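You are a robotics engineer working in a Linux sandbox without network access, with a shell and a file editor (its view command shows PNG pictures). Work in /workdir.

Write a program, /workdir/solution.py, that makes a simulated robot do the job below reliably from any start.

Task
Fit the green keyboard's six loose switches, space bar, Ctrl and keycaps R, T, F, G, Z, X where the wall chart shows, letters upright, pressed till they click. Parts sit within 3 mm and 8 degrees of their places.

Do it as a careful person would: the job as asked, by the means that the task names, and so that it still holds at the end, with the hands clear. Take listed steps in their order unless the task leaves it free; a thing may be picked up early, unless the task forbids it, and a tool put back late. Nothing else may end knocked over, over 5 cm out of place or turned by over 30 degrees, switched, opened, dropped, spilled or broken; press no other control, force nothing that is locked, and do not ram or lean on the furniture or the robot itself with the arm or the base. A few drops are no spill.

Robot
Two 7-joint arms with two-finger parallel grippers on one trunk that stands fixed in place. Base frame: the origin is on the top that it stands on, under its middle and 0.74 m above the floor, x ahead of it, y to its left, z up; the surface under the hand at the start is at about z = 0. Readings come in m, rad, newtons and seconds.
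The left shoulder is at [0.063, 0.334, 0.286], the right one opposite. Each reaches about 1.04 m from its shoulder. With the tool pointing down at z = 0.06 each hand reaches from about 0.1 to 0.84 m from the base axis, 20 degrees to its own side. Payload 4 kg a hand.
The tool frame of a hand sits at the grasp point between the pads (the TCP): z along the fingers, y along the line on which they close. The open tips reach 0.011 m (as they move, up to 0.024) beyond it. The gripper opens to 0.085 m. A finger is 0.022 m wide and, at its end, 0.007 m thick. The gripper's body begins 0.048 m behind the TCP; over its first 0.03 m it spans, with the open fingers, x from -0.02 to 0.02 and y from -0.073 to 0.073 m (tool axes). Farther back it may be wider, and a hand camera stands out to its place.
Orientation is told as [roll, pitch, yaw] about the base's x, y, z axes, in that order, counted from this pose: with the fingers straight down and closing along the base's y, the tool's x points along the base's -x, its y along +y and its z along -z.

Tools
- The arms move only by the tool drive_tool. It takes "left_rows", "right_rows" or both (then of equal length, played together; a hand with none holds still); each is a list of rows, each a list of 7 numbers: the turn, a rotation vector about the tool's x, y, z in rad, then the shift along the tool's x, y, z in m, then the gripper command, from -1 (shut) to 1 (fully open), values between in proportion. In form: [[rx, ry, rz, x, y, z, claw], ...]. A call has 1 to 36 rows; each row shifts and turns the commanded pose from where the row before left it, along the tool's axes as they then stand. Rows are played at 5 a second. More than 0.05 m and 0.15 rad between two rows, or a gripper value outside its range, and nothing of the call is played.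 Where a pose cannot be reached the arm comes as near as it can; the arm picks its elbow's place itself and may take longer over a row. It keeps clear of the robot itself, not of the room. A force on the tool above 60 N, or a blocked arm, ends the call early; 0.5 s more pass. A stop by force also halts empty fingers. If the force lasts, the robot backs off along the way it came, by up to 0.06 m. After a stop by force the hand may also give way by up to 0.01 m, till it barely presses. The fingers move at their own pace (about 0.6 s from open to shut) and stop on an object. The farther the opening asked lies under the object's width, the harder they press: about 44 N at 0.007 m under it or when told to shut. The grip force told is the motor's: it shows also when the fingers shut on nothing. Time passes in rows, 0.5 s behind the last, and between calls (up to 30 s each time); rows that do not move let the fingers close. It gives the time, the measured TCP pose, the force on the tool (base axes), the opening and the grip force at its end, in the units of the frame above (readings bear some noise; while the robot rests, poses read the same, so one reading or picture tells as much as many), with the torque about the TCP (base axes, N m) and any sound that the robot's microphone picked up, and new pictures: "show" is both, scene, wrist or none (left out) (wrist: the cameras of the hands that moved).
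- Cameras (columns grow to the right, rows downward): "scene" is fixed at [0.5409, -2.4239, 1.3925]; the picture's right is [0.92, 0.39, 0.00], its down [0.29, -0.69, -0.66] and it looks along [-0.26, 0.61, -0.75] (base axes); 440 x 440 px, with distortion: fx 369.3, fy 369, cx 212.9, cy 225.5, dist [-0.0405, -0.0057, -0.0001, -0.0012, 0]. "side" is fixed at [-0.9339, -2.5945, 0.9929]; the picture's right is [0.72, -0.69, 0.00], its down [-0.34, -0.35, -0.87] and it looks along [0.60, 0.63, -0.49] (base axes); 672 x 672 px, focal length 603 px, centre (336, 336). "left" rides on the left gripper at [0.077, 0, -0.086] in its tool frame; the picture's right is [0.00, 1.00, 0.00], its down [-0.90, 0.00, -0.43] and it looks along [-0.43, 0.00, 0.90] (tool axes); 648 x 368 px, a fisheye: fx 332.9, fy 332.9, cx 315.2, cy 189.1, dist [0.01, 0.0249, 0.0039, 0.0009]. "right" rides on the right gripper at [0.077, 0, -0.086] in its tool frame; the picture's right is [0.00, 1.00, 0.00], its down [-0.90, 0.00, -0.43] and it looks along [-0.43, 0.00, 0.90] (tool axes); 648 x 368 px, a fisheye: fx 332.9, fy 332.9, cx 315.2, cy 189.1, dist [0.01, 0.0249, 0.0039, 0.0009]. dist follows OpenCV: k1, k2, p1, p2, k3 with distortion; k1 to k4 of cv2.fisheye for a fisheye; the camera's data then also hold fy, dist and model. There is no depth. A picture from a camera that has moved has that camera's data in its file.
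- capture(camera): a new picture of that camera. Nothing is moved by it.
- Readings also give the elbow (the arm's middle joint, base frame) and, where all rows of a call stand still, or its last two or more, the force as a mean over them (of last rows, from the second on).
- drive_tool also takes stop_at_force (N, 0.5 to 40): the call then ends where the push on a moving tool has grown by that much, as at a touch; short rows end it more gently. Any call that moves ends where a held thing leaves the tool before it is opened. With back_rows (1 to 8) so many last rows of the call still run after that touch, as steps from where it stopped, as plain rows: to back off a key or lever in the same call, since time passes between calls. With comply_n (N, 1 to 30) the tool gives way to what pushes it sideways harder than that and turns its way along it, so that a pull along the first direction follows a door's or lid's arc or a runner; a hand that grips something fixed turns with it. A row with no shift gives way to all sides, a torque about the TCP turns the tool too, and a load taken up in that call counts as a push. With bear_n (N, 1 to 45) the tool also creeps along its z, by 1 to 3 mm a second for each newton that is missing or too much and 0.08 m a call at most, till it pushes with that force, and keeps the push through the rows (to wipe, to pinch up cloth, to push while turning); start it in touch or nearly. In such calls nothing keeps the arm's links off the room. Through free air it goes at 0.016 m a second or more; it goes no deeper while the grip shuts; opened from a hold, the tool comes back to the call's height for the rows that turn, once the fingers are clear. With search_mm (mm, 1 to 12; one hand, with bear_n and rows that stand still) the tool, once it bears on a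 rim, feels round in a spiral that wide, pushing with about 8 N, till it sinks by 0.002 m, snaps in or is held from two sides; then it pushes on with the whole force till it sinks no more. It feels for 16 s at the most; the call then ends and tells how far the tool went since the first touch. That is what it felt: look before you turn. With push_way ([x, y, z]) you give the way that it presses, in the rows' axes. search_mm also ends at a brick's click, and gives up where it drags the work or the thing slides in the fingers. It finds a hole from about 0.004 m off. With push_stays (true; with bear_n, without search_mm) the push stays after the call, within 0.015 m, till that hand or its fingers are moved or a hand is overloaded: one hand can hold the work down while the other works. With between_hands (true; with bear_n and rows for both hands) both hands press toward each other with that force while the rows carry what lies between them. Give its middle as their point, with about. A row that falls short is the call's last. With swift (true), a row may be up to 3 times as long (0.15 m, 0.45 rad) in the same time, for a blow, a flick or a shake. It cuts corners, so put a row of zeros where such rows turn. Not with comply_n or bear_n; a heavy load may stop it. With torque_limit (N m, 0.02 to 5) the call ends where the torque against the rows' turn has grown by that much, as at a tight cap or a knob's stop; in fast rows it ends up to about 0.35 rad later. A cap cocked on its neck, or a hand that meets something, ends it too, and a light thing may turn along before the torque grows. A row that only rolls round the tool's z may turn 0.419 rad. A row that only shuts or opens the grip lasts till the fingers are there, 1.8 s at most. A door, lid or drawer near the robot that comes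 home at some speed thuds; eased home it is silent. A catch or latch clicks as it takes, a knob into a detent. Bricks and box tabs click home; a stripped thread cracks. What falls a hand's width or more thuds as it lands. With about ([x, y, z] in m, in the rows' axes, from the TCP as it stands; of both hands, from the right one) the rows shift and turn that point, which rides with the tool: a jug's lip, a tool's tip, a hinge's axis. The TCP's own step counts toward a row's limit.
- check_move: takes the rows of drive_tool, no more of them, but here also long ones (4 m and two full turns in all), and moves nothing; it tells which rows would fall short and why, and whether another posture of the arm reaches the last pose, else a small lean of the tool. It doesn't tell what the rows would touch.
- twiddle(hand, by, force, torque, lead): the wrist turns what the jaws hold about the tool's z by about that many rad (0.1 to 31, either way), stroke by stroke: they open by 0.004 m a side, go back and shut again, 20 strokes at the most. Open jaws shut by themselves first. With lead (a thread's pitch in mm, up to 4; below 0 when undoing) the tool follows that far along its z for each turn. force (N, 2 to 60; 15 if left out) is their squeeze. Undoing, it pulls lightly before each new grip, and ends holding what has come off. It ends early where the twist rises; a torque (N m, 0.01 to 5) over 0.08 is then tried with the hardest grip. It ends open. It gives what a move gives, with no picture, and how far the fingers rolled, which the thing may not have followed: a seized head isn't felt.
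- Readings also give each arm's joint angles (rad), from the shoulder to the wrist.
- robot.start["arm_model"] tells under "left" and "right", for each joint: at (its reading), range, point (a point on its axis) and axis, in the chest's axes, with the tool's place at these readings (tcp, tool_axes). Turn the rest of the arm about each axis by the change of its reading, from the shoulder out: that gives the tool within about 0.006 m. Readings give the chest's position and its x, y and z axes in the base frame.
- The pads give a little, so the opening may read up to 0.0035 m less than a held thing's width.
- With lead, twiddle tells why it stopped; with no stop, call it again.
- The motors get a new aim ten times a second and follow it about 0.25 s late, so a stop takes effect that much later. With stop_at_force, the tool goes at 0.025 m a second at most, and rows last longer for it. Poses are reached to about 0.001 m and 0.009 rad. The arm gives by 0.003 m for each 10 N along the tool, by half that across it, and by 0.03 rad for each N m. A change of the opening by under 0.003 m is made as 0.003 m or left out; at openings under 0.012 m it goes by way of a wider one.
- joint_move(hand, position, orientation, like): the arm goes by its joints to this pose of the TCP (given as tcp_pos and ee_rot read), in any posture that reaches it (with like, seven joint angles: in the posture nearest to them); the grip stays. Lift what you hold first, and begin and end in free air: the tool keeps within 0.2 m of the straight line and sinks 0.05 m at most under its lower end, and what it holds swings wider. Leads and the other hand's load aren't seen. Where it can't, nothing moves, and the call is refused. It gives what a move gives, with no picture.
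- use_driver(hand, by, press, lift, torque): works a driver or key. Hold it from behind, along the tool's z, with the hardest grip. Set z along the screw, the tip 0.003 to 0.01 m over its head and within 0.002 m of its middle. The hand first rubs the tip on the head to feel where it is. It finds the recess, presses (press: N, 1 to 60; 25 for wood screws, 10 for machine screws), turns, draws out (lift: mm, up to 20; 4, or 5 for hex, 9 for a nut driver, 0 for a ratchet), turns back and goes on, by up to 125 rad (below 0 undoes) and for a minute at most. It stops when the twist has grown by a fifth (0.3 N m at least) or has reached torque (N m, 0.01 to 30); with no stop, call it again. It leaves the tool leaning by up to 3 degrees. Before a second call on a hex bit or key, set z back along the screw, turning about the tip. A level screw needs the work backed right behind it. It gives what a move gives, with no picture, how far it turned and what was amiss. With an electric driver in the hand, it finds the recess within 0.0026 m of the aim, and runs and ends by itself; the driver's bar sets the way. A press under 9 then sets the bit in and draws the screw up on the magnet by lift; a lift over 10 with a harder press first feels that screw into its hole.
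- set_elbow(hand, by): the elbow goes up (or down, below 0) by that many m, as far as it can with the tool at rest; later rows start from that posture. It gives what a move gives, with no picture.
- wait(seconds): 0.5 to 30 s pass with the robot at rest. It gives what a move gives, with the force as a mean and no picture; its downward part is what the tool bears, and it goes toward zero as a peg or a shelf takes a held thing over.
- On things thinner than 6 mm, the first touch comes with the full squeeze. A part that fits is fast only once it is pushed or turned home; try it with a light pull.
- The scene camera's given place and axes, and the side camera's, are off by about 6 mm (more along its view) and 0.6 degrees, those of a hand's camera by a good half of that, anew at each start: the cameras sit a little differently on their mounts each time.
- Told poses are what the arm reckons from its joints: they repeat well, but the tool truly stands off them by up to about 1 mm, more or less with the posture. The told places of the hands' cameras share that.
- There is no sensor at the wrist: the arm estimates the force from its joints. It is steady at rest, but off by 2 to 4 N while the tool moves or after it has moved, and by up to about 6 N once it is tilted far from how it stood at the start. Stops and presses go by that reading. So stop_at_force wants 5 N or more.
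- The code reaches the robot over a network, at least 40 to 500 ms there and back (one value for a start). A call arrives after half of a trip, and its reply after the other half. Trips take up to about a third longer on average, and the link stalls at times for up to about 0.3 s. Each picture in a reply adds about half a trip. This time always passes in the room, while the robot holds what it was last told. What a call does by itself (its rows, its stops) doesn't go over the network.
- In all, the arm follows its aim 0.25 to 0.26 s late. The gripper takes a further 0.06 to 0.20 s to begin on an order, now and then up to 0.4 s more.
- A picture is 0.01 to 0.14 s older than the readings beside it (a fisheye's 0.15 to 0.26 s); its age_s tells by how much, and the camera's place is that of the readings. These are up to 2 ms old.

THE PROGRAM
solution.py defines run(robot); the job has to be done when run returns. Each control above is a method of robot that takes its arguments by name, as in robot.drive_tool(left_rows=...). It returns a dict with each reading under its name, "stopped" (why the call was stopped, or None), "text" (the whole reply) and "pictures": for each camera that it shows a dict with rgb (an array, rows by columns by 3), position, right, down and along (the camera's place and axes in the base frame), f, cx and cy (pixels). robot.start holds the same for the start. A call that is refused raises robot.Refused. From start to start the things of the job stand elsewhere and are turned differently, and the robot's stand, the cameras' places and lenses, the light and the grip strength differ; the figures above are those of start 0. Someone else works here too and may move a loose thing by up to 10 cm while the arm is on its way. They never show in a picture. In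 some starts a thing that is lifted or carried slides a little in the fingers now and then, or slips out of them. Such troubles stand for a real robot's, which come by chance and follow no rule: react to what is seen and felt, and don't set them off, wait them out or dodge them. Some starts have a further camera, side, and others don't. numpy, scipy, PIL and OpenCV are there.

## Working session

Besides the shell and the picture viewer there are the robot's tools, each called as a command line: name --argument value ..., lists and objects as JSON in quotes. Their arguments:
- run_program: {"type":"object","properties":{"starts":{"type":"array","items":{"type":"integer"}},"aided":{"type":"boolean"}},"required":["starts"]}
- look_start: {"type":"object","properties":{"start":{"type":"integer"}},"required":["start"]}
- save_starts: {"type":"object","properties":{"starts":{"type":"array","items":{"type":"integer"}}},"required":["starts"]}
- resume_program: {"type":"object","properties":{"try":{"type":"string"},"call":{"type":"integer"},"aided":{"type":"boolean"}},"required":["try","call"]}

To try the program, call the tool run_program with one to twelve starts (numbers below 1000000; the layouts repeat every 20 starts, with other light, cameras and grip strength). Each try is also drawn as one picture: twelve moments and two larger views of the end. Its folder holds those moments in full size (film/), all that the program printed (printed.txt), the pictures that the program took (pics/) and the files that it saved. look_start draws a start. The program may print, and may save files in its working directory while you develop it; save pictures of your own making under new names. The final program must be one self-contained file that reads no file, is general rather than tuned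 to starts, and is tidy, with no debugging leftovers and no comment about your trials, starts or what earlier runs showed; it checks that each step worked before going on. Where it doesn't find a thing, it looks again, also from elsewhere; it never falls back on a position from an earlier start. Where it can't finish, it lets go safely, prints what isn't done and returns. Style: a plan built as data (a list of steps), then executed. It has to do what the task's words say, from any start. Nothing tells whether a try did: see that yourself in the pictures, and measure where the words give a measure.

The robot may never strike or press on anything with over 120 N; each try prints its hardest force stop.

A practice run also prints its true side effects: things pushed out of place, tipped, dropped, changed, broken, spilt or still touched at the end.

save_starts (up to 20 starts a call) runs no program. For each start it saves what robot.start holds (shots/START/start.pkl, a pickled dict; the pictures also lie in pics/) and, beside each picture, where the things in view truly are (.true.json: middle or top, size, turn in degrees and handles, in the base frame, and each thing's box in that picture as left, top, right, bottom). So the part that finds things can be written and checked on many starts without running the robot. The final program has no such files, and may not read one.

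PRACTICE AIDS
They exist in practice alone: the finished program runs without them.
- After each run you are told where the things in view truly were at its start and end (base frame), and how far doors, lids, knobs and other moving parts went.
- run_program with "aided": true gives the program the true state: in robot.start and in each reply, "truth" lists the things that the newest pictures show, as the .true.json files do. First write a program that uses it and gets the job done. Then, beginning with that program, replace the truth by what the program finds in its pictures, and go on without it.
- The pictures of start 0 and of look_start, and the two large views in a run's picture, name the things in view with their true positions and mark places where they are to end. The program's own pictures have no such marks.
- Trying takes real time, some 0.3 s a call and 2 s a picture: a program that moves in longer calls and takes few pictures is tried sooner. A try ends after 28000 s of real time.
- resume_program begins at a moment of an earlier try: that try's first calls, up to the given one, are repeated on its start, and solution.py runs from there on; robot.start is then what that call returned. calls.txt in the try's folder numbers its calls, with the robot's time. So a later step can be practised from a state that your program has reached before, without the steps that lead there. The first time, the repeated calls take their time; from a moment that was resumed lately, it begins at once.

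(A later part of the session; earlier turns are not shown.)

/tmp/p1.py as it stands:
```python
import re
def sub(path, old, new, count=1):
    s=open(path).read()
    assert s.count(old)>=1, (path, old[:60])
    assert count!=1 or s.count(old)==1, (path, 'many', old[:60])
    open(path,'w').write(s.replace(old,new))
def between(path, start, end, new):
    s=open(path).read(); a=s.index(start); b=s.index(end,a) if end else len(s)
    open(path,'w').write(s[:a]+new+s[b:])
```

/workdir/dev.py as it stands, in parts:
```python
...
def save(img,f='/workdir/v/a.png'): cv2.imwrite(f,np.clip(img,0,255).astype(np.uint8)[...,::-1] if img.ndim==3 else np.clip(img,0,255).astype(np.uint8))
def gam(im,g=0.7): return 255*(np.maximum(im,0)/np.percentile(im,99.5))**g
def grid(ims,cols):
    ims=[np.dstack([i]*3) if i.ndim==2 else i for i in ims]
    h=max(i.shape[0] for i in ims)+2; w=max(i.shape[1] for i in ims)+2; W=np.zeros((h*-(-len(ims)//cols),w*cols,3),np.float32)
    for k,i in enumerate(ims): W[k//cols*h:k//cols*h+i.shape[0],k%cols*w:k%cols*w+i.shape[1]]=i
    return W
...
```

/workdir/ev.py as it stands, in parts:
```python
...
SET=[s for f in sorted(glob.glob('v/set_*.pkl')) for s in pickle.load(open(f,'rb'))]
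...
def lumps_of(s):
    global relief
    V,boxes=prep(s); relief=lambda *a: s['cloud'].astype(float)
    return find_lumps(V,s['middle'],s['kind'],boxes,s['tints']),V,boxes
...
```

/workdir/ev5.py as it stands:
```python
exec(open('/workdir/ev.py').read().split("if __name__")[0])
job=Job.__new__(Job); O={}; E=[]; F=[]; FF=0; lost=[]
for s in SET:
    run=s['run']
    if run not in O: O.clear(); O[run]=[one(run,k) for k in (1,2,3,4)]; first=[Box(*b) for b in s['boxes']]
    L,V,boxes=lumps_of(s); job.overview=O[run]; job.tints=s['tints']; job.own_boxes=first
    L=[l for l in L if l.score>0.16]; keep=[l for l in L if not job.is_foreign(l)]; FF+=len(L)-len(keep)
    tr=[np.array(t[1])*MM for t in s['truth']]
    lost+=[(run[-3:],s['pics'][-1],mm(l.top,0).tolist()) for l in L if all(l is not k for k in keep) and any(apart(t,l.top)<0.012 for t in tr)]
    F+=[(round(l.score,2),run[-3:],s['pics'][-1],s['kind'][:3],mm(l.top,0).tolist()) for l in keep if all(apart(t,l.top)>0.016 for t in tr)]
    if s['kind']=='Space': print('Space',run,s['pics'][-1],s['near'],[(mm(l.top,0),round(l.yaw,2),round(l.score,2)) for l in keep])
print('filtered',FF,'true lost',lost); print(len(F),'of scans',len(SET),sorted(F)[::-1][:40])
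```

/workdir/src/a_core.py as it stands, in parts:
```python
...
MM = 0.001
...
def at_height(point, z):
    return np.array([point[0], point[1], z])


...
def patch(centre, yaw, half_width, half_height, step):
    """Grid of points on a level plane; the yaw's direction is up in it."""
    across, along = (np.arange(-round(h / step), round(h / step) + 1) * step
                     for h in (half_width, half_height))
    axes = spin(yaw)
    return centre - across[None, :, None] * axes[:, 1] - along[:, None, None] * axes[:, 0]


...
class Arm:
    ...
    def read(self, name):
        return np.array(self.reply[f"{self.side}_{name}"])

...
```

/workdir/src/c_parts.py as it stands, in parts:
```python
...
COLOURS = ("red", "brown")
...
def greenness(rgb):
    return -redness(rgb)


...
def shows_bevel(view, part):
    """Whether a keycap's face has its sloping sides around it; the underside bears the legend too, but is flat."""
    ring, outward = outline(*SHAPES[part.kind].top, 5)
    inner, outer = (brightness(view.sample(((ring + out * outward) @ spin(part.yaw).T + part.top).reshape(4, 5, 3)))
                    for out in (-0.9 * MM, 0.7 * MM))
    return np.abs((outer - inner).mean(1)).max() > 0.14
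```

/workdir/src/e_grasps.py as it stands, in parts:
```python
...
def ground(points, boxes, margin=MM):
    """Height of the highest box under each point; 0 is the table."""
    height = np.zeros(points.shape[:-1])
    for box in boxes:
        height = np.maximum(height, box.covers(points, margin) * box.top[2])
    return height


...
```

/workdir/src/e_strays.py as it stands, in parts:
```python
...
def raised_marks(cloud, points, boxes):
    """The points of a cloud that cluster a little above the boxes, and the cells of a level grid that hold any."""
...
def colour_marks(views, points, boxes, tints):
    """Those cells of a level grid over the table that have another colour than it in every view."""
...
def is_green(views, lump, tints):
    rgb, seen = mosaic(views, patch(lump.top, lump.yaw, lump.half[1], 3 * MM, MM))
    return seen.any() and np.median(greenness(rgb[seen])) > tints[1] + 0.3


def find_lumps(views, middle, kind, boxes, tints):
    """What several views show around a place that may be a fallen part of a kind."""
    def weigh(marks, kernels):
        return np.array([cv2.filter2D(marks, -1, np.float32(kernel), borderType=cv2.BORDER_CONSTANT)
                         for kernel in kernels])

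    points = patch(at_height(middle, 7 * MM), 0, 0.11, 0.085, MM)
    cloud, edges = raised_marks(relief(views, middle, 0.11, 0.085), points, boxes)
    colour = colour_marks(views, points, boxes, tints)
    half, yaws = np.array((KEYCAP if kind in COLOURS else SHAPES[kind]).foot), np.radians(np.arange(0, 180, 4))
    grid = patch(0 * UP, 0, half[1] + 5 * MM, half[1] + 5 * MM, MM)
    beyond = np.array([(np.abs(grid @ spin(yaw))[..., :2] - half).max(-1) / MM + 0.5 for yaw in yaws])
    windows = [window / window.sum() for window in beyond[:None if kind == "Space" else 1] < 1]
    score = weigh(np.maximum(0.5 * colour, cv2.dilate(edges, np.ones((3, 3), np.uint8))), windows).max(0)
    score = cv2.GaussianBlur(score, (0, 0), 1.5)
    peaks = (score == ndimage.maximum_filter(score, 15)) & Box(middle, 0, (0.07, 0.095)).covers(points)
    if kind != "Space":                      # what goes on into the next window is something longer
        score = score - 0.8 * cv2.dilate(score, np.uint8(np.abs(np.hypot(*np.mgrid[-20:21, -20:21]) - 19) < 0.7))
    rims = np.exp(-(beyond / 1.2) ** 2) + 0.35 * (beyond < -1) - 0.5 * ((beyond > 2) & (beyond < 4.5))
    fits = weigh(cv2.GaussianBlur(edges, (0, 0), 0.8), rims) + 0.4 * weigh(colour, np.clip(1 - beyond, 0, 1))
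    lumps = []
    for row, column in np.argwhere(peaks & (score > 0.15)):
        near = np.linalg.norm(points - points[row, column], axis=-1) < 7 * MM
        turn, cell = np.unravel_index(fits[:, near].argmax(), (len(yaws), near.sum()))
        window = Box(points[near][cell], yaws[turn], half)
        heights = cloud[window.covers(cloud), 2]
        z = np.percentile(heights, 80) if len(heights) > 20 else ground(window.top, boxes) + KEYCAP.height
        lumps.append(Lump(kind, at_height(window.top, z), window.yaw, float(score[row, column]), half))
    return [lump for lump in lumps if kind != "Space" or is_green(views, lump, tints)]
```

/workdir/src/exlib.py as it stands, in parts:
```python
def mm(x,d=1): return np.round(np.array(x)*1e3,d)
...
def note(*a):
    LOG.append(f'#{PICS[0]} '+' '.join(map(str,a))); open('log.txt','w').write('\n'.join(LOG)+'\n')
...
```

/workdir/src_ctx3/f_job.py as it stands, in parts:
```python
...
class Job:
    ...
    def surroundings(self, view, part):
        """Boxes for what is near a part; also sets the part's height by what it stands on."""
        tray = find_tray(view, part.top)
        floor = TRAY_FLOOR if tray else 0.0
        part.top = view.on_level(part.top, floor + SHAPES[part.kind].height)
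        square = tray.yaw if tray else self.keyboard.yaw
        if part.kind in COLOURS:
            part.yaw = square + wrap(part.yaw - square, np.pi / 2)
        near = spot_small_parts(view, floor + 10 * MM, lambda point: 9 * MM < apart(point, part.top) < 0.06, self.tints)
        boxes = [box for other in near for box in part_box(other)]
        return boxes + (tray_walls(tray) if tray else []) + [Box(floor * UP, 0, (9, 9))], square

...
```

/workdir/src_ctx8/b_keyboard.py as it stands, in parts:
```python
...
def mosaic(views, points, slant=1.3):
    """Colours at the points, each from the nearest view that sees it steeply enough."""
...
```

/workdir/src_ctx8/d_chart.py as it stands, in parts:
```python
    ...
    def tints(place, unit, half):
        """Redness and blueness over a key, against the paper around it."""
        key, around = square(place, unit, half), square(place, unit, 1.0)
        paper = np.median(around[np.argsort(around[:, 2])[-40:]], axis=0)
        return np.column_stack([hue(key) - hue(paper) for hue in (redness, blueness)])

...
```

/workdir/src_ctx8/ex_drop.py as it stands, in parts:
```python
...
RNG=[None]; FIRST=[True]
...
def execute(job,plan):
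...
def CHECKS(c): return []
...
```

View /workdir/v/a.png

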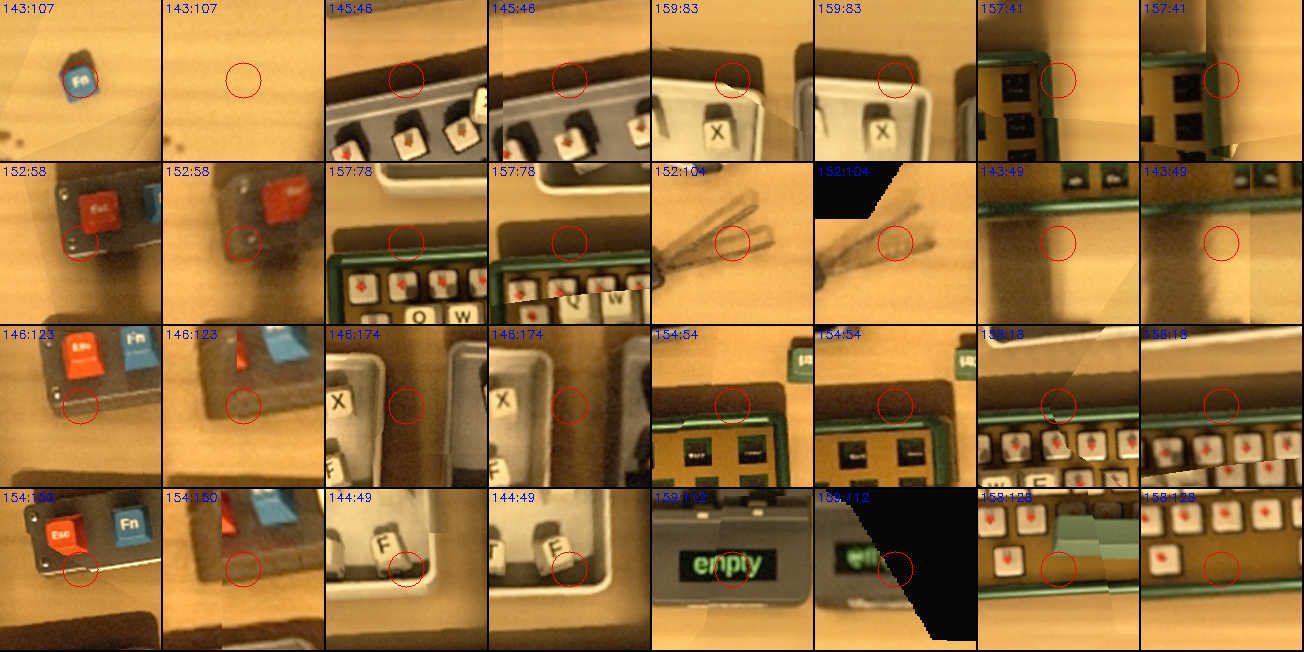

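```bash
cd /workdir && cat > /tmp/e3.py <<'EOF'
exec(open('/tmp/p1.py').read())
S='src/e_strays.py'
sub(S,'''    colour = colour_marks(views, points, boxes, tints)
''','''    colour = colour_marks(views, points, boxes, tints)
    edges *= (ground(points, boxes, 15 * MM) > 0) | (ndimage.maximum_filter(colour, 11) > 0)
''')
EOF
python /tmp/e3.py; python ev5.py; python ev.py | head -2 | cut -c1-1200; cat > ev7.py <<'EOF'
exec(open('/workdir/ev.py').read().split("if __name__")[0])
s=[s for s in SET if s['run'][-3:]=='158' and s['pics'][-1]==128][0]; L,V,boxes=lumps_of(s)
points = patch(at_height(s['middle'], 7 * MM), 0, 0.11, 0.085, MM)
cl,e=raised_marks(s['cloud'].astype(float),points,boxes); c=colour_marks(V,points,boxes,s['tints'])
P=patch(at_height(s['middle'], 28 * MM), 0, 0.11, 0.085, MM/3); im=gam(mosaic(V[:1],P,3)[0]+1).clip(0,255)
im2=im.copy(); im2[cv2.resize(e,im.shape[1::-1],interpolation=0)>0]=(255,0,0); im2[cv2.resize(c,im.shape[1::-1],interpolation=0)>0]=(0,0,255)
save(grid([im,im2],2)); print(mm(s['middle']),[(mm(l.top,0),l.yaw,l.score) for l in L])
EOF
python ev7.py
```

```text
Space 028_start156 81 [('space', [317.0, -225.0, 5.0], 0)] [(array([ 317., -227.,    6.]), np.float64(1.95), 0.67)]
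Space 028_start158 128 [('space', [243.0, 201.0, 26.0], 16)] [(array([229., 258.,  32.]), np.float64(0.35), 0.35)]
filtered 77 true lost []
67 of scans 151 [(0.78, '143', 107, 'red', [432.0, -297.0, 10.0]), (0.38, '159', 83, 'red', [393.0, 121.0, 16.0]), (0.38, '157', 41, 'red', [325.0, -21.0, 18.0]), (0.35, '158', 128, 'Spa', [229.0, 258.0, 32.0]), (0.34, '157', 78, 'T', [331.0, 266.0, 18.0]), (0.33, '145', 46, 'R', [413.0, -46.0, 15.0]), (0.28, '143', 49, 'red', [217.0, -1.0, 6.0]), (0.27, '146', 174, 'T', [413.0, 38.0, 15.0]), (0.26, '154', 54, 'red', [343.0, -91.0, 18.0]), (0.25, '158', 18, 'R', [329.0, 257.0, 29.0]), (0.25, '157', 156, 'red', [429.0, -20.0, 18.0]), (0.25, '157', 131, 'red', [326.0, -28.0, 16.0]), (0.25, '144', 49, 'red', [376.0, 90.0, 15.0]), (0.24, '159', 112, 'red', [523.0, -133.0, 16.0]), (0.24, '159', 65, 'red', [295.0, 11.0, 20.0]), (0.24, '158', 202, 'G', [363.0, 243.0, 16.0]), (0.23, '153', 40, 'R', [445.0, 190.0, 24.0]), (0.23, '146', 65, 'T', [441.0, 3.0, 27.0]), (0.22, '158', 221, 'bro', [368.0, 155.0, 15.0]), (0.22, '158', 61, 'R', [332.0, 263.0, 14.0]), (0.22, '157', 156, 'red', [450.0, -51.0, 23.0]), (0.22, '156', 66, 'T', [282.0, 161.0, 14.0]), (0.21, '158', 260, 'bro', [384.0, 196.0, 18.0]), (0.21, '158', 18, 'R', [333.0, 221.0, 9.0]), (0.21, '157', 107, 'red', [341.0, 27.0, 16.0]), (0.21, '144', 27, 'R', [341.0, 35.0, 20.0]), (0.2, '158', 154, 'red', [445.0, 71.0, 18.0]), (0.2, '157', 156, 'red', [438.0, -71.0, 23.0]), (0.2, '157', 107, 'red', [412.0, 5.0, 12.0]), (0.2, '156', 129, 'bro', [320.0, 123.0, 16.0]), (0.2, '154', 95, 'G', [411.0, 52.0, 4.0]), (0.2, '152', 73, 'red', [384.0, 28.0, 24.0]), (0.2, '144', 49, 'red', [379.0, 41.0, 24.0]), (0.19, '159', 55, 'red', [332.0, 97.0, 7.0]), (0.19, '158', 230, 'bro', [444.0, 152.0, 20.0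]), (0.19, '157', 107, 'red', [330.0, -28.0, 16.0]), (0.19, '156', 25, 'R', [290.0, 109.0, 20.0]), (0.19, '152', 157, 'red', [291.0, -21.0, 16.0]), (0.19, '146', 274, 'T', [339.0, 36.0, 18.0]), (0.19, '146', 65, 'T', [414.0, 38.0, 16.0])]
103 missed 6 >4mm 9 mean 2.13 weak 5
[('143', 107, 'red', 106, 4.1, 0.48, 16), ('145', 36, 'let', 60, 7.7, 0.51, 17), ('145', 46, 'bro', 0, None, None, None), ('145', 46, 'let', 0, 2.2, 0.24, 10), ('145', 69, 'bro', 0, None, None, None), ('145', 104, 'bro', 0, 1.2, 0.15, 11), ('145', 104, 'let', 0, None, None, None), ('145', 181, 'con', 15, 4.7, 0.46, 12), ('154', 119, 'red', 0, 9.5, 0.29, 12), ('156', 95, 'bro', 0, 5.0, 0.56, 11), ('158', 202, 'let', 0, 4.5, 0.42, 30), ('158', 221, 'red', 144, 9.8, 0.29, 20), ('158', 252, 'red', 144, 3.8, 0.16, 15), ('158', 273, 'red', 144, 3.2, 0.17, 15), ('153', 95, 'red', 141, None, None, None), ('157', 156, 'red', 0, 10.0, 0.2, 12), ('157', 156, 'bro', 0, None, None, None), ('159', 83, 'red', 141, None, None, None), ('159', 134, 'let', 91, 6.7, 0.33, 26)]
[239.7 212.4  39.4] [(array([229., 258.,  32.]), np.float64(0.3490658503988659), 0.3518933057785034)]
```

View /workdir/v/a.png

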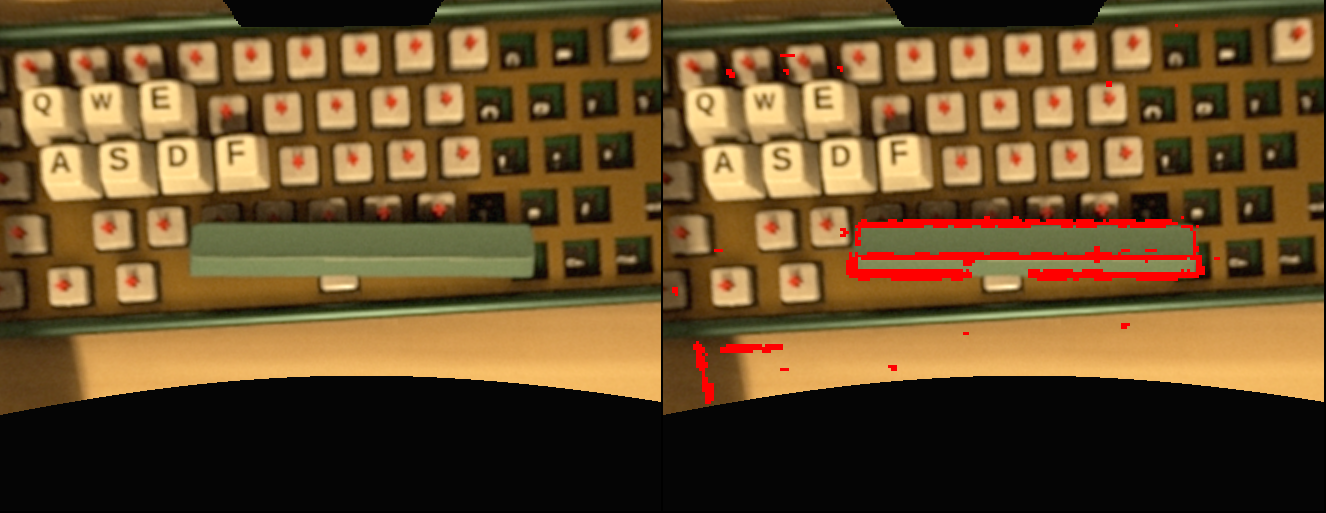

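```bash
cd /workdir && cat >> ev7.py <<'EOF'
_g=is_green
def is_green(views,lump,tints):
    rgb, seen = mosaic(views, patch(lump.top, lump.yaw, lump.half[1], 3 * MM, MM)); print(mm(lump.top,0),round(lump.yaw,2),round(lump.score,2),np.median(greenness(rgb[seen]))-tints[1]); return True
lumps_of(s)
EOF
python ev7.py
```

```text
[239.7 212.4  39.4] [(array([229., 258.,  32.]), np.float64(0.3490658503988659), 0.3518933057785034)]
[233. 202.  32.] 0.0 0.58 0.29508114
[229. 258.  32.] 0.35 0.35 0.44340038
```

```bash
cd /workdir && sed -i 's/np.median(greenness(rgb\[seen\])) > tints\[1\] + 0.3/np.median(greenness(rgb[seen])) > tints[1] + 0.2/' src/e_strays.py && python - <<'EOF'
exec(open('/tmp/p1.py').read())
between('src/ex_drop.py','RNG=[None]','def CHECKS','''RNG=[None]
def rng(job):
    if RNG[0] is None: RNG[0]=np.random.default_rng(int(abs(job.arm.mount_error[0])*1e9))
    return RNG[0]
def SELECT(job,groups):
    plan=groups[0]+groups[1]
    r=rng(job); sw=[plan[i] for i in sorted(r.choice(6,3,replace=False))]; le=[plan[8]]+[plan[9+i] for i in sorted(r.choice(5,3,replace=False))]
    green=plan[6+r.integers(2)]
    for s in [le[0],sw[0],le[1],green,sw[1],le[2],sw[2],le[3]]:
        s.arguments[0].drop=True
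        if job.arm.reply['time']<1400:
            u=execute(job,[s]); note('RESULT',s.name,'FAILED' if u else 'ok',s.arguments[0].tries)
    return []
''')
EOF
sh mk.sh; python chk.py | tail -1; grep -n "def is_upright" -A14 src/f_job.py
```

```text
[1112, 1326, 1494, 1508, 1581, 1598, 1725, 1812, 1910] 2087
178:    def is_upright(self, view, part):
179-        """Whether a recognised part is the right way up; a keycap's underside looks much like its face.
180-
181-        A bevel does not show in the hand's shadow, hence the second view.
182-        """
183-        if part.kind in COLOURS or not self.errand.lifted or shows_bevel(view, part):
184-            return part.kind not in COLOURS or not self.errand.lifted or part.score > 0.66
185-        view = self.look_down_on(part.top, view.yaw - 1.5)
186-        part = self.recognise(view, part, 3 * MM)
187-        return bool(part) and shows_bevel(view, part)
188-
189-    def upright_part(self, view, guess):
190-        """The part that stands upright about where one is guessed, be it of another kind; else None."""
191-        part = self.recognise(view, guess, 10 * MM, np.pi)
192-        if not part and guess.kind != "Space":
```

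```bash
cd /workdir && python - <<'EOF'
exec(open('/tmp/p1.py').read())
sub('src/f_job.py','''        if part.kind in COLOURS or not self.errand.lifted or shows_bevel(view, part):
            return part.kind not in COLOURS or not self.errand.lifted or part.score > 0.66
''','''        if part.kind in COLOURS:
            return not self.errand.lifted or part.score > 0.66
        if not self.errand.lifted or shows_bevel(view, part):
            return True
''')
EOF
sh mk.sh; rm -rf src_ctx10; cp -r src src_ctx10
```

```text
(no output)
```

run_program --starts '[147,148,149,150,151,160,161,162,163,164,165,178]'

```text
start 147: the program ran to its end; ended at 1209 s after 696 calls; force stops 0; side effects: none; picture: runs/029_start147/film.png
truly, at the start (base frame, m): red key switch middle [0.35, 0.025, 0.01], turned -121.0 degrees; red key switch middle [0.352, -0.01, 0.01], turned -99.0 degrees; red key switch middle [0.356, -0.042, 0.01], turned -88.0 degrees; red key switch middle [0.382, 0.027, 0.01], turned -72.0 degrees; brown key switch middle [0.385, -0.004, 0.01], turned -75.0 degrees; brown key switch middle [0.388, -0.04, 0.01], turned -77.0 degrees; letter keycap middle [0.326, 0.186, 0.009], turned -69.0 degrees; letter keycap middle [0.325, 0.15, 0.009], turned -95.0 degrees; letter keycap middle [0.325, 0.118, 0.009], turned -74.0 degrees; letter keycap middle [0.361, 0.186, 0.009], turned -89.0 degrees; letter keycap middle [0.362, 0.151, 0.009], turned -74.0 degrees; letter keycap middle [0.36, 0.115, 0.009], turned -80.0 degrees; space bar middle [0.21, -0.184, 0.005], turned 88.0 degrees; control keycap middle [0.335, -0.102, 0.005], turned 112.0 degrees; kettle lid middle [0.561, 0.404, 0.215], turned to -0.0 degrees (shut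 0.0, open 82.0); lid middle [0.66, 0.2, 0.21], turned -90.0 degrees
truly, at the end (base frame, m): red key switch middle [0.265, 0.046, 0.014], turned -88.0 degrees; red key switch middle [0.265, 0.027, 0.014], turned -88.0 degrees; red key switch middle [0.266, 0.008, 0.014], turned -88.0 degrees; red key switch middle [0.267, -0.02, 0.014], turned -88.0 degrees; brown key switch middle [0.269, -0.049, 0.014], turned -88.0 degrees; brown key switch middle [0.245, 0.055, 0.014], turned -88.0 degrees; letter keycap middle [0.241, 0.15, 0.028], turned -88.0 degrees; letter keycap middle [0.242, 0.131, 0.028], turned -87.0 degrees; letter keycap middle [0.222, 0.144, 0.028], turned -88.0 degrees; letter keycap middle [0.223, 0.125, 0.028], turned -87.0 degrees; letter keycap middle [0.202, 0.191, 0.028], turned -88.0 degrees; letter keycap middle [0.202, 0.172, 0.028], turned -88.0 degrees; space bar middle [0.186, 0.112, 0.028], turned 89.0 degrees; control keycap middle [0.181, 0.231, 0.028], turned -92.0 degrees; home key socket middle [0.269, -0.049, 0.007], slid to -0.0 (shut 0.0, open 0.0); page up key socket middle [0.25, -0.049, 0.007], slid to -0.0 (shut 0.0, open 0.0)
truly, parts that move: kettle lid turns from 0 (shut) to 82 (open) degrees: -0 at the start, -0 to -0 on the way, -0 at the end; desk fan vanes turns from 0 (shut) to 180 (open) degrees: 0 at the start, 0 to 0 on the way, 0 at the end; page up key socket slides from 0 (shut) to 0 (open) mm: -0 at the start, -0 to -0 on the way, -0 at the end; page down key socket slides from 0 (shut) to 0 (open) mm: -0 at the start, -0 to -0 on the way, -0 at the end; back key socket slides from 0 (shut) to 0 (open) mm: -0 at the start, -0 to -0 on the way, -0 at the end; home key socket slides from 0 (shut) to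 0 (open) mm: -0 at the start, -0 to -0 on the way, -0 at the end; quote key socket slides from 0 (shut) to 0 (open) mm: -0 at the start, -0 to -0 on the way, -0 at the end; close bracket key socket slides from 0 (shut) to 0 (open) mm: -0 at the start, -0 to -0 on the way, -0 at the end
fit the G keycap: the jaws did not close on the part
fit the X keycap: the jaws did not close on the part
All parts are fitted.

start 148: the program ran to its end; ended at 1174 s after 740 calls; force stops 0; side effects: none; picture: runs/029_start148/film.png
truly, at the start (base frame, m): red key switch middle [0.336, 0.091, 0.01], turned -122.0 degrees; red key switch middle [0.338, 0.057, 0.01], turned -100.0 degrees; red key switch middle [0.341, 0.024, 0.01], turned -89.0 degrees; red key switch middle [0.368, 0.092, 0.01], turned -73.0 degrees; brown key switch middle [0.37, 0.062, 0.01], turned -76.0 degrees; brown key switch middle [0.373, 0.026, 0.01], turned -78.0 degrees; letter keycap middle [0.34, 0.255, 0.009], turned -67.0 degrees; letter keycap middle [0.341, 0.219, 0.009], turned -92.0 degrees; letter keycap middle [0.343, 0.186, 0.009], turned -71.0 degrees; letter keycap middle [0.375, 0.256, 0.009], turned -87.0 degrees; letter keycap middle [0.378, 0.221, 0.009], turned -71.0 degrees; letter keycap middle [0.377, 0.185, 0.009], turned -77.0 degrees; space bar middle [0.192, -0.129, 0.005], turned 28.0 degrees; control keycap middle [0.296, -0.113, 0.005], turned -111.0 degrees; kettle lid middle [0.561, 0.455, 0.215], turned to -0.0 degrees (shut 0.0, open 82.0); desk fan vanes middle [0.504, 0.712, 0.265], turned to 0.0 degrees (shut 0.0, open 180.0)
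truly, at the end (base frame, m): red key switch middle [0.267, 0.056, 0.014], turned -88.0 degrees; red key switch middle [0.266, 0.075, 0.014], turned -88.0 degrees; red key switch middle [0.265, 0.094, 0.014], turned -88.0 degrees; red key switch middle [0.268, 0.027, 0.014], turned -88.0 degrees; brown key switch middle [0.246, 0.102, 0.014], turned -88.0 degrees; brown key switch middle [0.269, -0.001, 0.014], turned -88.0 degrees; letter keycap middle [0.242, 0.197, 0.028], turned -87.0 degrees; letter keycap middle [0.242, 0.178, 0.028], turned -88.0 degrees; letter keycap middle [0.223, 0.192, 0.028], turned -89.0 degrees; letter keycap middle [0.224, 0.173, 0.028], turned -88.0 degrees; letter keycap middle [0.202, 0.238, 0.028], turned -88.0 degrees; letter keycap middle [0.203, 0.219, 0.028], turned -87.0 degrees; space bar middle [0.186, 0.159, 0.028], turned 89.0 degrees; control keycap middle [0.181, 0.278, 0.028], turned -91.0 degrees; home key socket middle [0.269, -0.001, 0.007], slid to -0.0 (shut 0.0, open 0.0); page up key socket middle [0.25, -0.002, 0.007], slid to -0.0 (shut 0.0, open 0.0)
truly, parts that move: kettle lid turns from 0 (shut) to 82 (open) degrees: -0 at the start, -0 to -0 on the way, -0 at the end; desk fan vanes turns from 0 (shut) to 180 (open) degrees: 0 at the start, 0 to 0 on the way, 0 at the end; volume down button slides from 0 (shut) to 2 (open) mm: -0 at the start, -0 to -0 on the way, -0 at the end; page down key socket slides from 0 (shut) to 0 (open) mm: -0 at the start, -0 to -0 on the way, -0 at the end; page up key socket slides from 0 (shut) to 0 (open) mm: -0 at the start, -0 to -0 on the way, -0 at the end; back key socket slides from 0 (shut) to 0 (open) mm: -0 at the start, -0 to -0 on the way, -0 at the end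; home key socket slides from 0 (shut) to 0 (open) mm: -0 at the start, -0 to -0 on the way, -0 at the end; quote key socket slides from 0 (shut) to 0 (open) mm: -0 at the start, -0 to -0 on the way, -0 at the end
fit the R keycap: the jaws did not close on the part
fit the F keycap: something is in the fingers' way
fit the F keycap: the jaws did not close on the part
fit the G keycap: the jaws did not close on the part
fit the X keycap: the jaws did not close on the part
All parts are fitted.

start 149: the program ran to its end; ended at 1725 s after 848 calls; force stops 0; side effects: none; picture: runs/029_start149/film.png
truly, at the start (base frame, m): red key switch middle [0.382, 0.011, 0.01], turned -115.0 degrees; red key switch middle [0.387, -0.023, 0.01], turned -93.0 degrees; red key switch middle [0.395, -0.055, 0.01], turned -82.0 degrees; red key switch middle [0.414, 0.016, 0.01], turned -66.0 degrees; brown key switch middle [0.419, -0.014, 0.01], turned -69.0 degrees; brown key switch middle [0.426, -0.05, 0.01], turned -71.0 degrees; letter keycap middle [0.385, 0.18, 0.009], turned -65.0 degrees; letter keycap middle [0.386, 0.144, 0.009], turned -91.0 degrees; letter keycap middle [0.389, 0.111, 0.009], turned -70.0 degrees; letter keycap middle [0.419, 0.182, 0.009], turned -85.0 degrees; letter keycap middle [0.423, 0.147, 0.009], turned -69.0 degrees; letter keycap middle [0.424, 0.111, 0.009], turned -76.0 degrees; space bar middle [0.207, -0.225, 0.005], turned -1.0 degrees; control keycap middle [0.319, -0.154, 0.005], turned -74.0 degrees; kettle lid middle [0.611, 0.355, 0.215], turned to -0.0 degrees (shut 0.0, open 82.0); lid middle [0.71, 0.15, 0.21], turned -90.0 degrees
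truly, at the end (base frame, m): red key switch middle [0.314, -0.006, 0.014], turned -88.0 degrees; red key switch middle [0.314, -0.025, 0.014], turned -88.0 degrees; red key switch middle [0.315, -0.044, 0.014], turned -88.0 degrees; red key switch middle [0.316, -0.073, 0.014], turned -88.0 degrees; brown key switch middle [0.317, -0.101, 0.014], turned -88.0 degrees; brown key switch middle [0.294, 0.003, 0.014], turned -88.0 degrees; letter keycap middle [0.291, 0.098, 0.028], turned -90.0 degrees; letter keycap middle [0.292, 0.079, 0.028], turned -88.0 degrees; letter keycap middle [0.272, 0.092, 0.028], turned -87.0 degrees; letter keycap middle [0.273, 0.073, 0.028], turned -89.0 degrees; letter keycap middle [0.251, 0.139, 0.028], turned -87.0 degrees; letter keycap middle [0.252, 0.12, 0.028], turned -88.0 degrees; space bar middle [0.235, 0.06, 0.028], turned 89.0 degrees; control keycap middle [0.231, 0.179, 0.028], turned -91.0 degrees; home key socket middle [0.317, -0.101, 0.007], slid to -0.0 (shut 0.0, open 0.0); page up key socket middle [0.298, -0.102, 0.007], slid to -0.0 (shut 0.0, open 0.0)
truly, parts that move: kettle lid turns from 0 (shut) to 82 (open) degrees: -0 at the start, -0 to -0 on the way, -0 at the end; home key socket slides from 0 (shut) to 0 (open) mm: -0 at the start, -0 to -0 on the way, -0 at the end; right key socket slides from 0 (shut) to 0 (open) mm: -0 at the start, -0 to -0 on the way, -0 at the end; end key socket slides from 0 (shut) to 0 (open) mm: -0 at the start, -0 to -0 on the way, -0 at the end; back key socket slides from 0 (shut) to 0 (open) mm: -0 at the start, -0 to 0.1 on the way, 0.1 at the end; backslash key socket slides from 0 (shut) to 0 (open) mm: -0 at the start, -0 to -0 on the way, -0 at the end;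 quote key socket slides from 0 (shut) to 0 (open) mm: -0 at the start, -0 to -0 on the way, -0 at the end; shift key socket slides from 0 (shut) to 0 (open) mm: -0 at the start, -0 to -0 on the way, -0 at the end
fit the R keycap: the jaws did not close on the part
fit the F keycap: the jaws did not close on the part
fit the F keycap: the jaws did not close on the part
fit the F keycap: the jaws did not close on the part
fit the F keycap: the fingers cannot get down the sides of the part
fit the G keycap: the jaws did not close on the part
fit the G keycap: the jaws did not close on the part
fit the X keycap: the jaws did not close on the part
fit the F keycap: the jaws did not close on the part
fit the F keycap: the jaws did not close on the part
All parts are fitted.

start 150: the program ran to its end; ended at 1428 s after 791 calls; force stops 0; side effects: none; picture: runs/029_start150/film.png
truly, at the start (base frame, m): red key switch middle [0.338, 0.119, 0.01], turned -118.0 degrees; red key switch middle [0.342, 0.085, 0.01], turned -96.0 degrees; red key switch middle [0.348, 0.053, 0.01], turned -85.0 degrees; red key switch middle [0.37, 0.123, 0.01], turned -69.0 degrees; brown key switch middle [0.374, 0.092, 0.01], turned -72.0 degrees; brown key switch middle [0.379, 0.056, 0.01], turned -74.0 degrees; letter keycap middle [0.339, 0.262, 0.009], turned -73.0 degrees; letter keycap middle [0.336, 0.226, 0.009], turned -99.0 degrees; letter keycap middle [0.334, 0.193, 0.009], turned -78.0 degrees; letter keycap middle [0.374, 0.259, 0.009], turned -93.0 degrees; letter keycap middle [0.373, 0.224, 0.009], turned -77.0 degrees; letter keycap middle [0.368, 0.188, 0.009], turned -84.0 degrees; space bar middle [0.344, -0.068, 0.005], turned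 -112.0 degrees; control keycap middle [0.258, -0.06, 0.005], turned 119.0 degrees; kettle lid middle [0.561, 0.454, 0.215], turned to -0.0 degrees (shut 0.0, open 82.0); mug middle [0.325, 0.405, 0.048], turned -105.0 degrees
truly, at the end (base frame, m): red key switch middle [0.267, 0.057, 0.014], turned -88.0 degrees; red key switch middle [0.266, 0.076, 0.014], turned -88.0 degrees; red key switch middle [0.265, 0.095, 0.014], turned -88.0 degrees; red key switch middle [0.268, 0.029, 0.014], turned -88.0 degrees; brown key switch middle [0.246, 0.104, 0.014], turned -88.0 degrees; brown key switch middle [0.269, 0.0, 0.014], turned -88.0 degrees; letter keycap middle [0.242, 0.199, 0.028], turned -86.0 degrees; letter keycap middle [0.243, 0.18, 0.028], turned -86.0 degrees; letter keycap middle [0.223, 0.193, 0.028], turned -88.0 degrees; letter keycap middle [0.224, 0.174, 0.028], turned -91.0 degrees; letter keycap middle [0.202, 0.24, 0.028], turned -87.0 degrees; letter keycap middle [0.203, 0.221, 0.028], turned -88.0 degrees; space bar middle [0.187, 0.161, 0.028], turned -90.0 degrees; control keycap middle [0.182, 0.279, 0.028], turned -91.0 degrees; home key socket middle [0.269, 0.0, 0.007], slid to -0.0 (shut 0.0, open 0.0); page up key socket middle [0.251, 0.0, 0.007], slid to -0.0 (shut 0.0, open 0.0)
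truly, parts that move: kettle lid turns from 0 (shut) to 82 (open) degrees: -0 at the start, -0 to -0 on the way, -0 at the end; desk fan vanes turns from 0 (shut) to 180 (open) degrees: 0 at the start, 0 to 0 on the way, 0 at the end; volume down button slides from 0 (shut) to 2 (open) mm: -0 at the start, -0 to -0 on the way, -0 at the end; page down key socket slides from 0 (shut) to 0 (open) mm: -0 at the start, -0 to -0 on the way, -0 at the end; page up key socket slides from 0 (shut) to 0 (open) mm: -0 at the start, -0 to -0 on the way, -0 at the end; back key socket slides from 0 (shut) to 0 (open) mm: -0 at the start, -0 to 0.1 on the way, 0.1 at the end; backslash key socket slides from 0 (shut) to 0 (open) mm: -0 at the start, -0 to -0 on the way, -0 at the end; quote key socket slides from 0 (shut) to 0 (open) mm: -0 at the start, -0 to -0 on the way, -0 at the end
fit the R keycap: the jaws did not close on the part
fit the R keycap: the jaws did not close on the part
fit the R keycap: the jaws did not close on the part
fit the R keycap: the fingers cannot get down the sides of the part
fit the F keycap: the jaws did not close on the part
fit the G keycap: the jaws did not close on the part
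fit the G keycap: the jaws did not close on the part
fit the R keycap: the jaws did not close on the part
All parts are fitted.

start 151: the program ran to its end; ended at 2808 s after 1268 calls; force stops 0; side effects: none; picture: runs/029_start151/film.png
truly, at the start (base frame, m): red key switch middle [0.36, 0.095, 0.01], turned -129.0 degrees; red key switch middle [0.358, 0.06, 0.01], turned -107.0 degrees; red key switch middle [0.357, 0.027, 0.01], turned -96.0 degrees; red key switch middle [0.393, 0.092, 0.01], turned -80.0 degrees; brown key switch middle [0.391, 0.061, 0.01], turned -83.0 degrees; brown key switch middle [0.389, 0.025, 0.01], turned -85.0 degrees; letter keycap middle [0.339, 0.262, 0.009], turned -73.0 degrees; letter keycap middle [0.336, 0.226, 0.009], turned -99.0 degrees; letter keycap middle [0.334, 0.193, 0.009], turned -78.0 degrees; letter keycap middle [0.374, 0.259, 0.009], turned -93.0 degrees; letter keycap middle [0.373, 0.224, 0.009], turned -77.0 degrees; letter keycap middle [0.368, 0.188, 0.009], turned -84.0 degrees; space bar middle [0.206, -0.15, 0.005], turned 56.0 degrees; control keycap middle [0.415, -0.033, 0.005], turned -72.0 degrees; kettle lid middle [0.561, 0.454, 0.215], turned to -0.0 degrees (shut 0.0, open 82.0); keycap middle [0.47, 0.02, 0.028], turned -81.0 degrees
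truly, at the end (base frame, m): red key switch middle [0.267, 0.057, 0.014], turned -87.0 degrees; red key switch middle [0.266, 0.076, 0.014], turned -87.0 degrees; red key switch middle [0.265, 0.095, 0.014], turned -87.0 degrees; red key switch middle [0.268, 0.029, 0.014], turned -88.0 degrees; brown key switch middle [0.246, 0.104, 0.014], turned -87.0 degrees; brown key switch middle [0.27, 0.0, 0.014], turned -87.0 degrees; letter keycap middle [0.36, 0.261, 0.009], turned -94.0 degrees; letter keycap middle [0.242, 0.18, 0.028], turned -87.0 degrees; letter keycap middle [0.223, 0.193, 0.028], turned -88.0 degrees; letter keycap middle [0.383, 0.247, 0.009], turned -95.0 degrees; letter keycap middle [0.201, 0.24, 0.028], turned -87.0 degrees; letter keycap middle [0.204, 0.211, 0.026], turned -88.0 degrees; space bar middle [0.186, 0.161, 0.028], turned 89.0 degrees; control keycap middle [0.181, 0.279, 0.028], turned -91.0 degrees; home key socket middle [0.27, 0.0, 0.007], slid to -0.0 (shut 0.0, open 0.0); page up key socket middle [0.251, 0.0, 0.007], slid to -0.0 (shut 0.0, open 0.0)
truly, parts that move: kettle lid turns from 0 (shut) to 82 (open) degrees: -0 at the start, -0 to -0 on the way, -0 at the end; desk fan vanes turns from 0 (shut) to 180 (open) degrees: 0 at the start, 0 to 0 on the way, 0 at the end; volume down button slides from 0 (shut) to 2 (open) mm: -0 at the start, -0 to -0 on the way, -0 at the end; page down key socket slides from 0 (shut) to 0 (open) mm: -0 at the start, -0 to -0 on the way, -0 at the end; page up key socket slides from 0 (shut) to 0 (open) mm: -0 at the start, -0 to -0 on the way, -0 at the end; back key socket slides from 0 (shut) to 0 (open) mm: -0 at the start, -0 to 0.1 on the way, -0 at the end; backslash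 key socket slides from 0 (shut) to 0 (open) mm: -0 at the start, -0 to -0 on the way, -0 at the end; quote key socket slides from 0 (shut) to 0 (open) mm: -0 at the start, -0 to -0 on the way, -0 at the end
fit the R keycap: the jaws did not close on the part
fit the R keycap: the right arm stopped: stopped in row 3 (right hand): the held thing left the tool
fit the R keycap: the jaws did not close on the part
fit the R keycap: the fingers cannot get down the sides of the part
fit the F keycap: the jaws did not close on the part
fit the F keycap: the jaws did not close on the part
fit the G keycap: the jaws did not close on the part
fit the G keycap: the jaws did not close on the part
fit the G keycap: the jaws did not close on the part
fit the G keycap: the fingers cannot get down the sides of the part
fit the Z keycap: the jaws did not close on the part
fit the X keycap: the jaws did not close on the part
fit the X keycap: the part is not on the table where it was put
fit the X keycap: the fingers cannot get down the sides of the part
fit the R keycap: the fingers cannot get down the sides of the part
fit the G keycap: the jaws closed on nothing
fit the G keycap: the jaws closed on nothing
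fit the G keycap: the jaws closed on nothing
fit the X keycap: the jaws closed on nothing
fit the R keycap: the jaws closed on nothing
fit the G keycap: the jaws closed on nothing
fit the X keycap: it does not sit on its key
fit the R keycap: the fingers cannot get down the sides of the part
fit the G keycap: the fingers cannot get down the sides of the part
fit the X keycap: the fingers cannot get down the sides of the part
Not done: fit the R keycap; fit the G keycap; fit the X keycap

start 160: the program ran to its end; ended at 1994 s after 1222 calls; force stops 0; side effects: none; picture: runs/029_start160/film.png
truly, at the start (base frame, m): red key switch middle [0.388, 0.069, 0.01], turned -118.0 degrees; red key switch middle [0.392, 0.035, 0.01], turned -96.0 degrees; red key switch middle [0.398, 0.003, 0.01], turned -85.0 degrees; red key switch middle [0.42, 0.073, 0.01], turned -69.0 degrees; brown key switch middle [0.424, 0.043, 0.01], turned -72.0 degrees; brown key switch middle [0.429, 0.007, 0.01], turned -74.0 degrees; letter keycap middle [0.384, 0.22, 0.009], turned -73.0 degrees; letter keycap middle [0.38, 0.184, 0.009], turned -99.0 degrees; letter keycap middle [0.379, 0.152, 0.009], turned -78.0 degrees; letter keycap middle [0.419, 0.217, 0.009], turned -93.0 degrees; letter keycap middle [0.417, 0.182, 0.009], turned -77.0 degrees; letter keycap middle [0.413, 0.146, 0.009], turned -84.0 degrees; space bar middle [0.442, -0.115, 0.005], turned -39.0 degrees; control keycap middle [0.331, -0.145, 0.005], turned 2.0 degrees; kettle lid middle [0.611, 0.405, 0.215], turned to -0.0 degrees (shut 0.0, open 82.0); mug middle [0.375, 0.355, 0.048], turned -105.0 degrees
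truly, at the end (base frame, m): red key switch middle [0.317, 0.027, 0.014], turned -87.0 degrees; red key switch middle [0.316, 0.046, 0.014], turned -87.0 degrees; red key switch middle [0.318, 0.008, 0.014], turned -87.0 degrees; red key switch middle [0.319, -0.021, 0.014], turned -87.0 degrees; brown key switch middle [0.32, -0.049, 0.014], turned -87.0 degrees; brown key switch middle [0.296, 0.054, 0.014], turned -87.0 degrees; letter keycap middle [0.292, 0.149, 0.028], turned -87.0 degrees; letter keycap middle [0.293, 0.13, 0.028], turned -88.0 degrees; letter keycap middle [0.273, 0.144, 0.028], turned -87.0 degrees; letter keycap middle [0.274, 0.125, 0.028], turned -88.0 degrees; letter keycap middle [0.252, 0.19, 0.028], turned -86.0 degrees; letter keycap middle [0.253, 0.171, 0.028], turned -88.0 degrees; space bar middle [0.237, 0.111, 0.028], turned -90.0 degrees; control keycap middle [0.231, 0.23, 0.028], turned -90.0 degrees; home key socket middle [0.32, -0.049, 0.007], slid to -0.0 (shut 0.0, open 0.0); page up key socket middle [0.301, -0.05, 0.007], slid to -0.0 (shut 0.0, open 0.0)
truly, parts that move: kettle lid turns from 0 (shut) to 82 (open) degrees: -0 at the start, -0 to -0 on the way, -0 at the end; desk fan vanes turns from 0 (shut) to 180 (open) degrees: 0 at the start, 0 to 0 on the way, 0 at the end; right key socket slides from 0 (shut) to 0 (open) mm: -0 at the start, -0 to -0 on the way, -0 at the end; end key socket slides from 0 (shut) to 0 (open) mm: -0 at the start, -0 to -0 on the way, -0 at the end; back key socket slides from 0 (shut) to 0 (open) mm: -0 at the start, -0 to -0 on the way, -0 at the end; backslash key socket slides from 0 (shut) to 0 (open) mm: -0 at the start, -0 to -0 on the way, -0 at the end; quote key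 socket slides from 0 (shut) to 0 (open) mm: -0 at the start, -0 to -0 on the way, -0 at the end; close bracket key socket slides from 0 (shut) to 0 (open) mm: -0 at the start, -0 to -0 on the way, -0 at the end
fit the brown switch on Home: the switch does not sink into the socket of Home
fit the brown switch on Home: the right arm stopped: stopped in row 2 (right hand): the held thing left the tool
fit the R keycap: the jaws did not close on the part
fit the R keycap: the jaws did not close on the part
fit the R keycap: the right arm stopped: stopped in row 3 (right hand): the held thing left the tool
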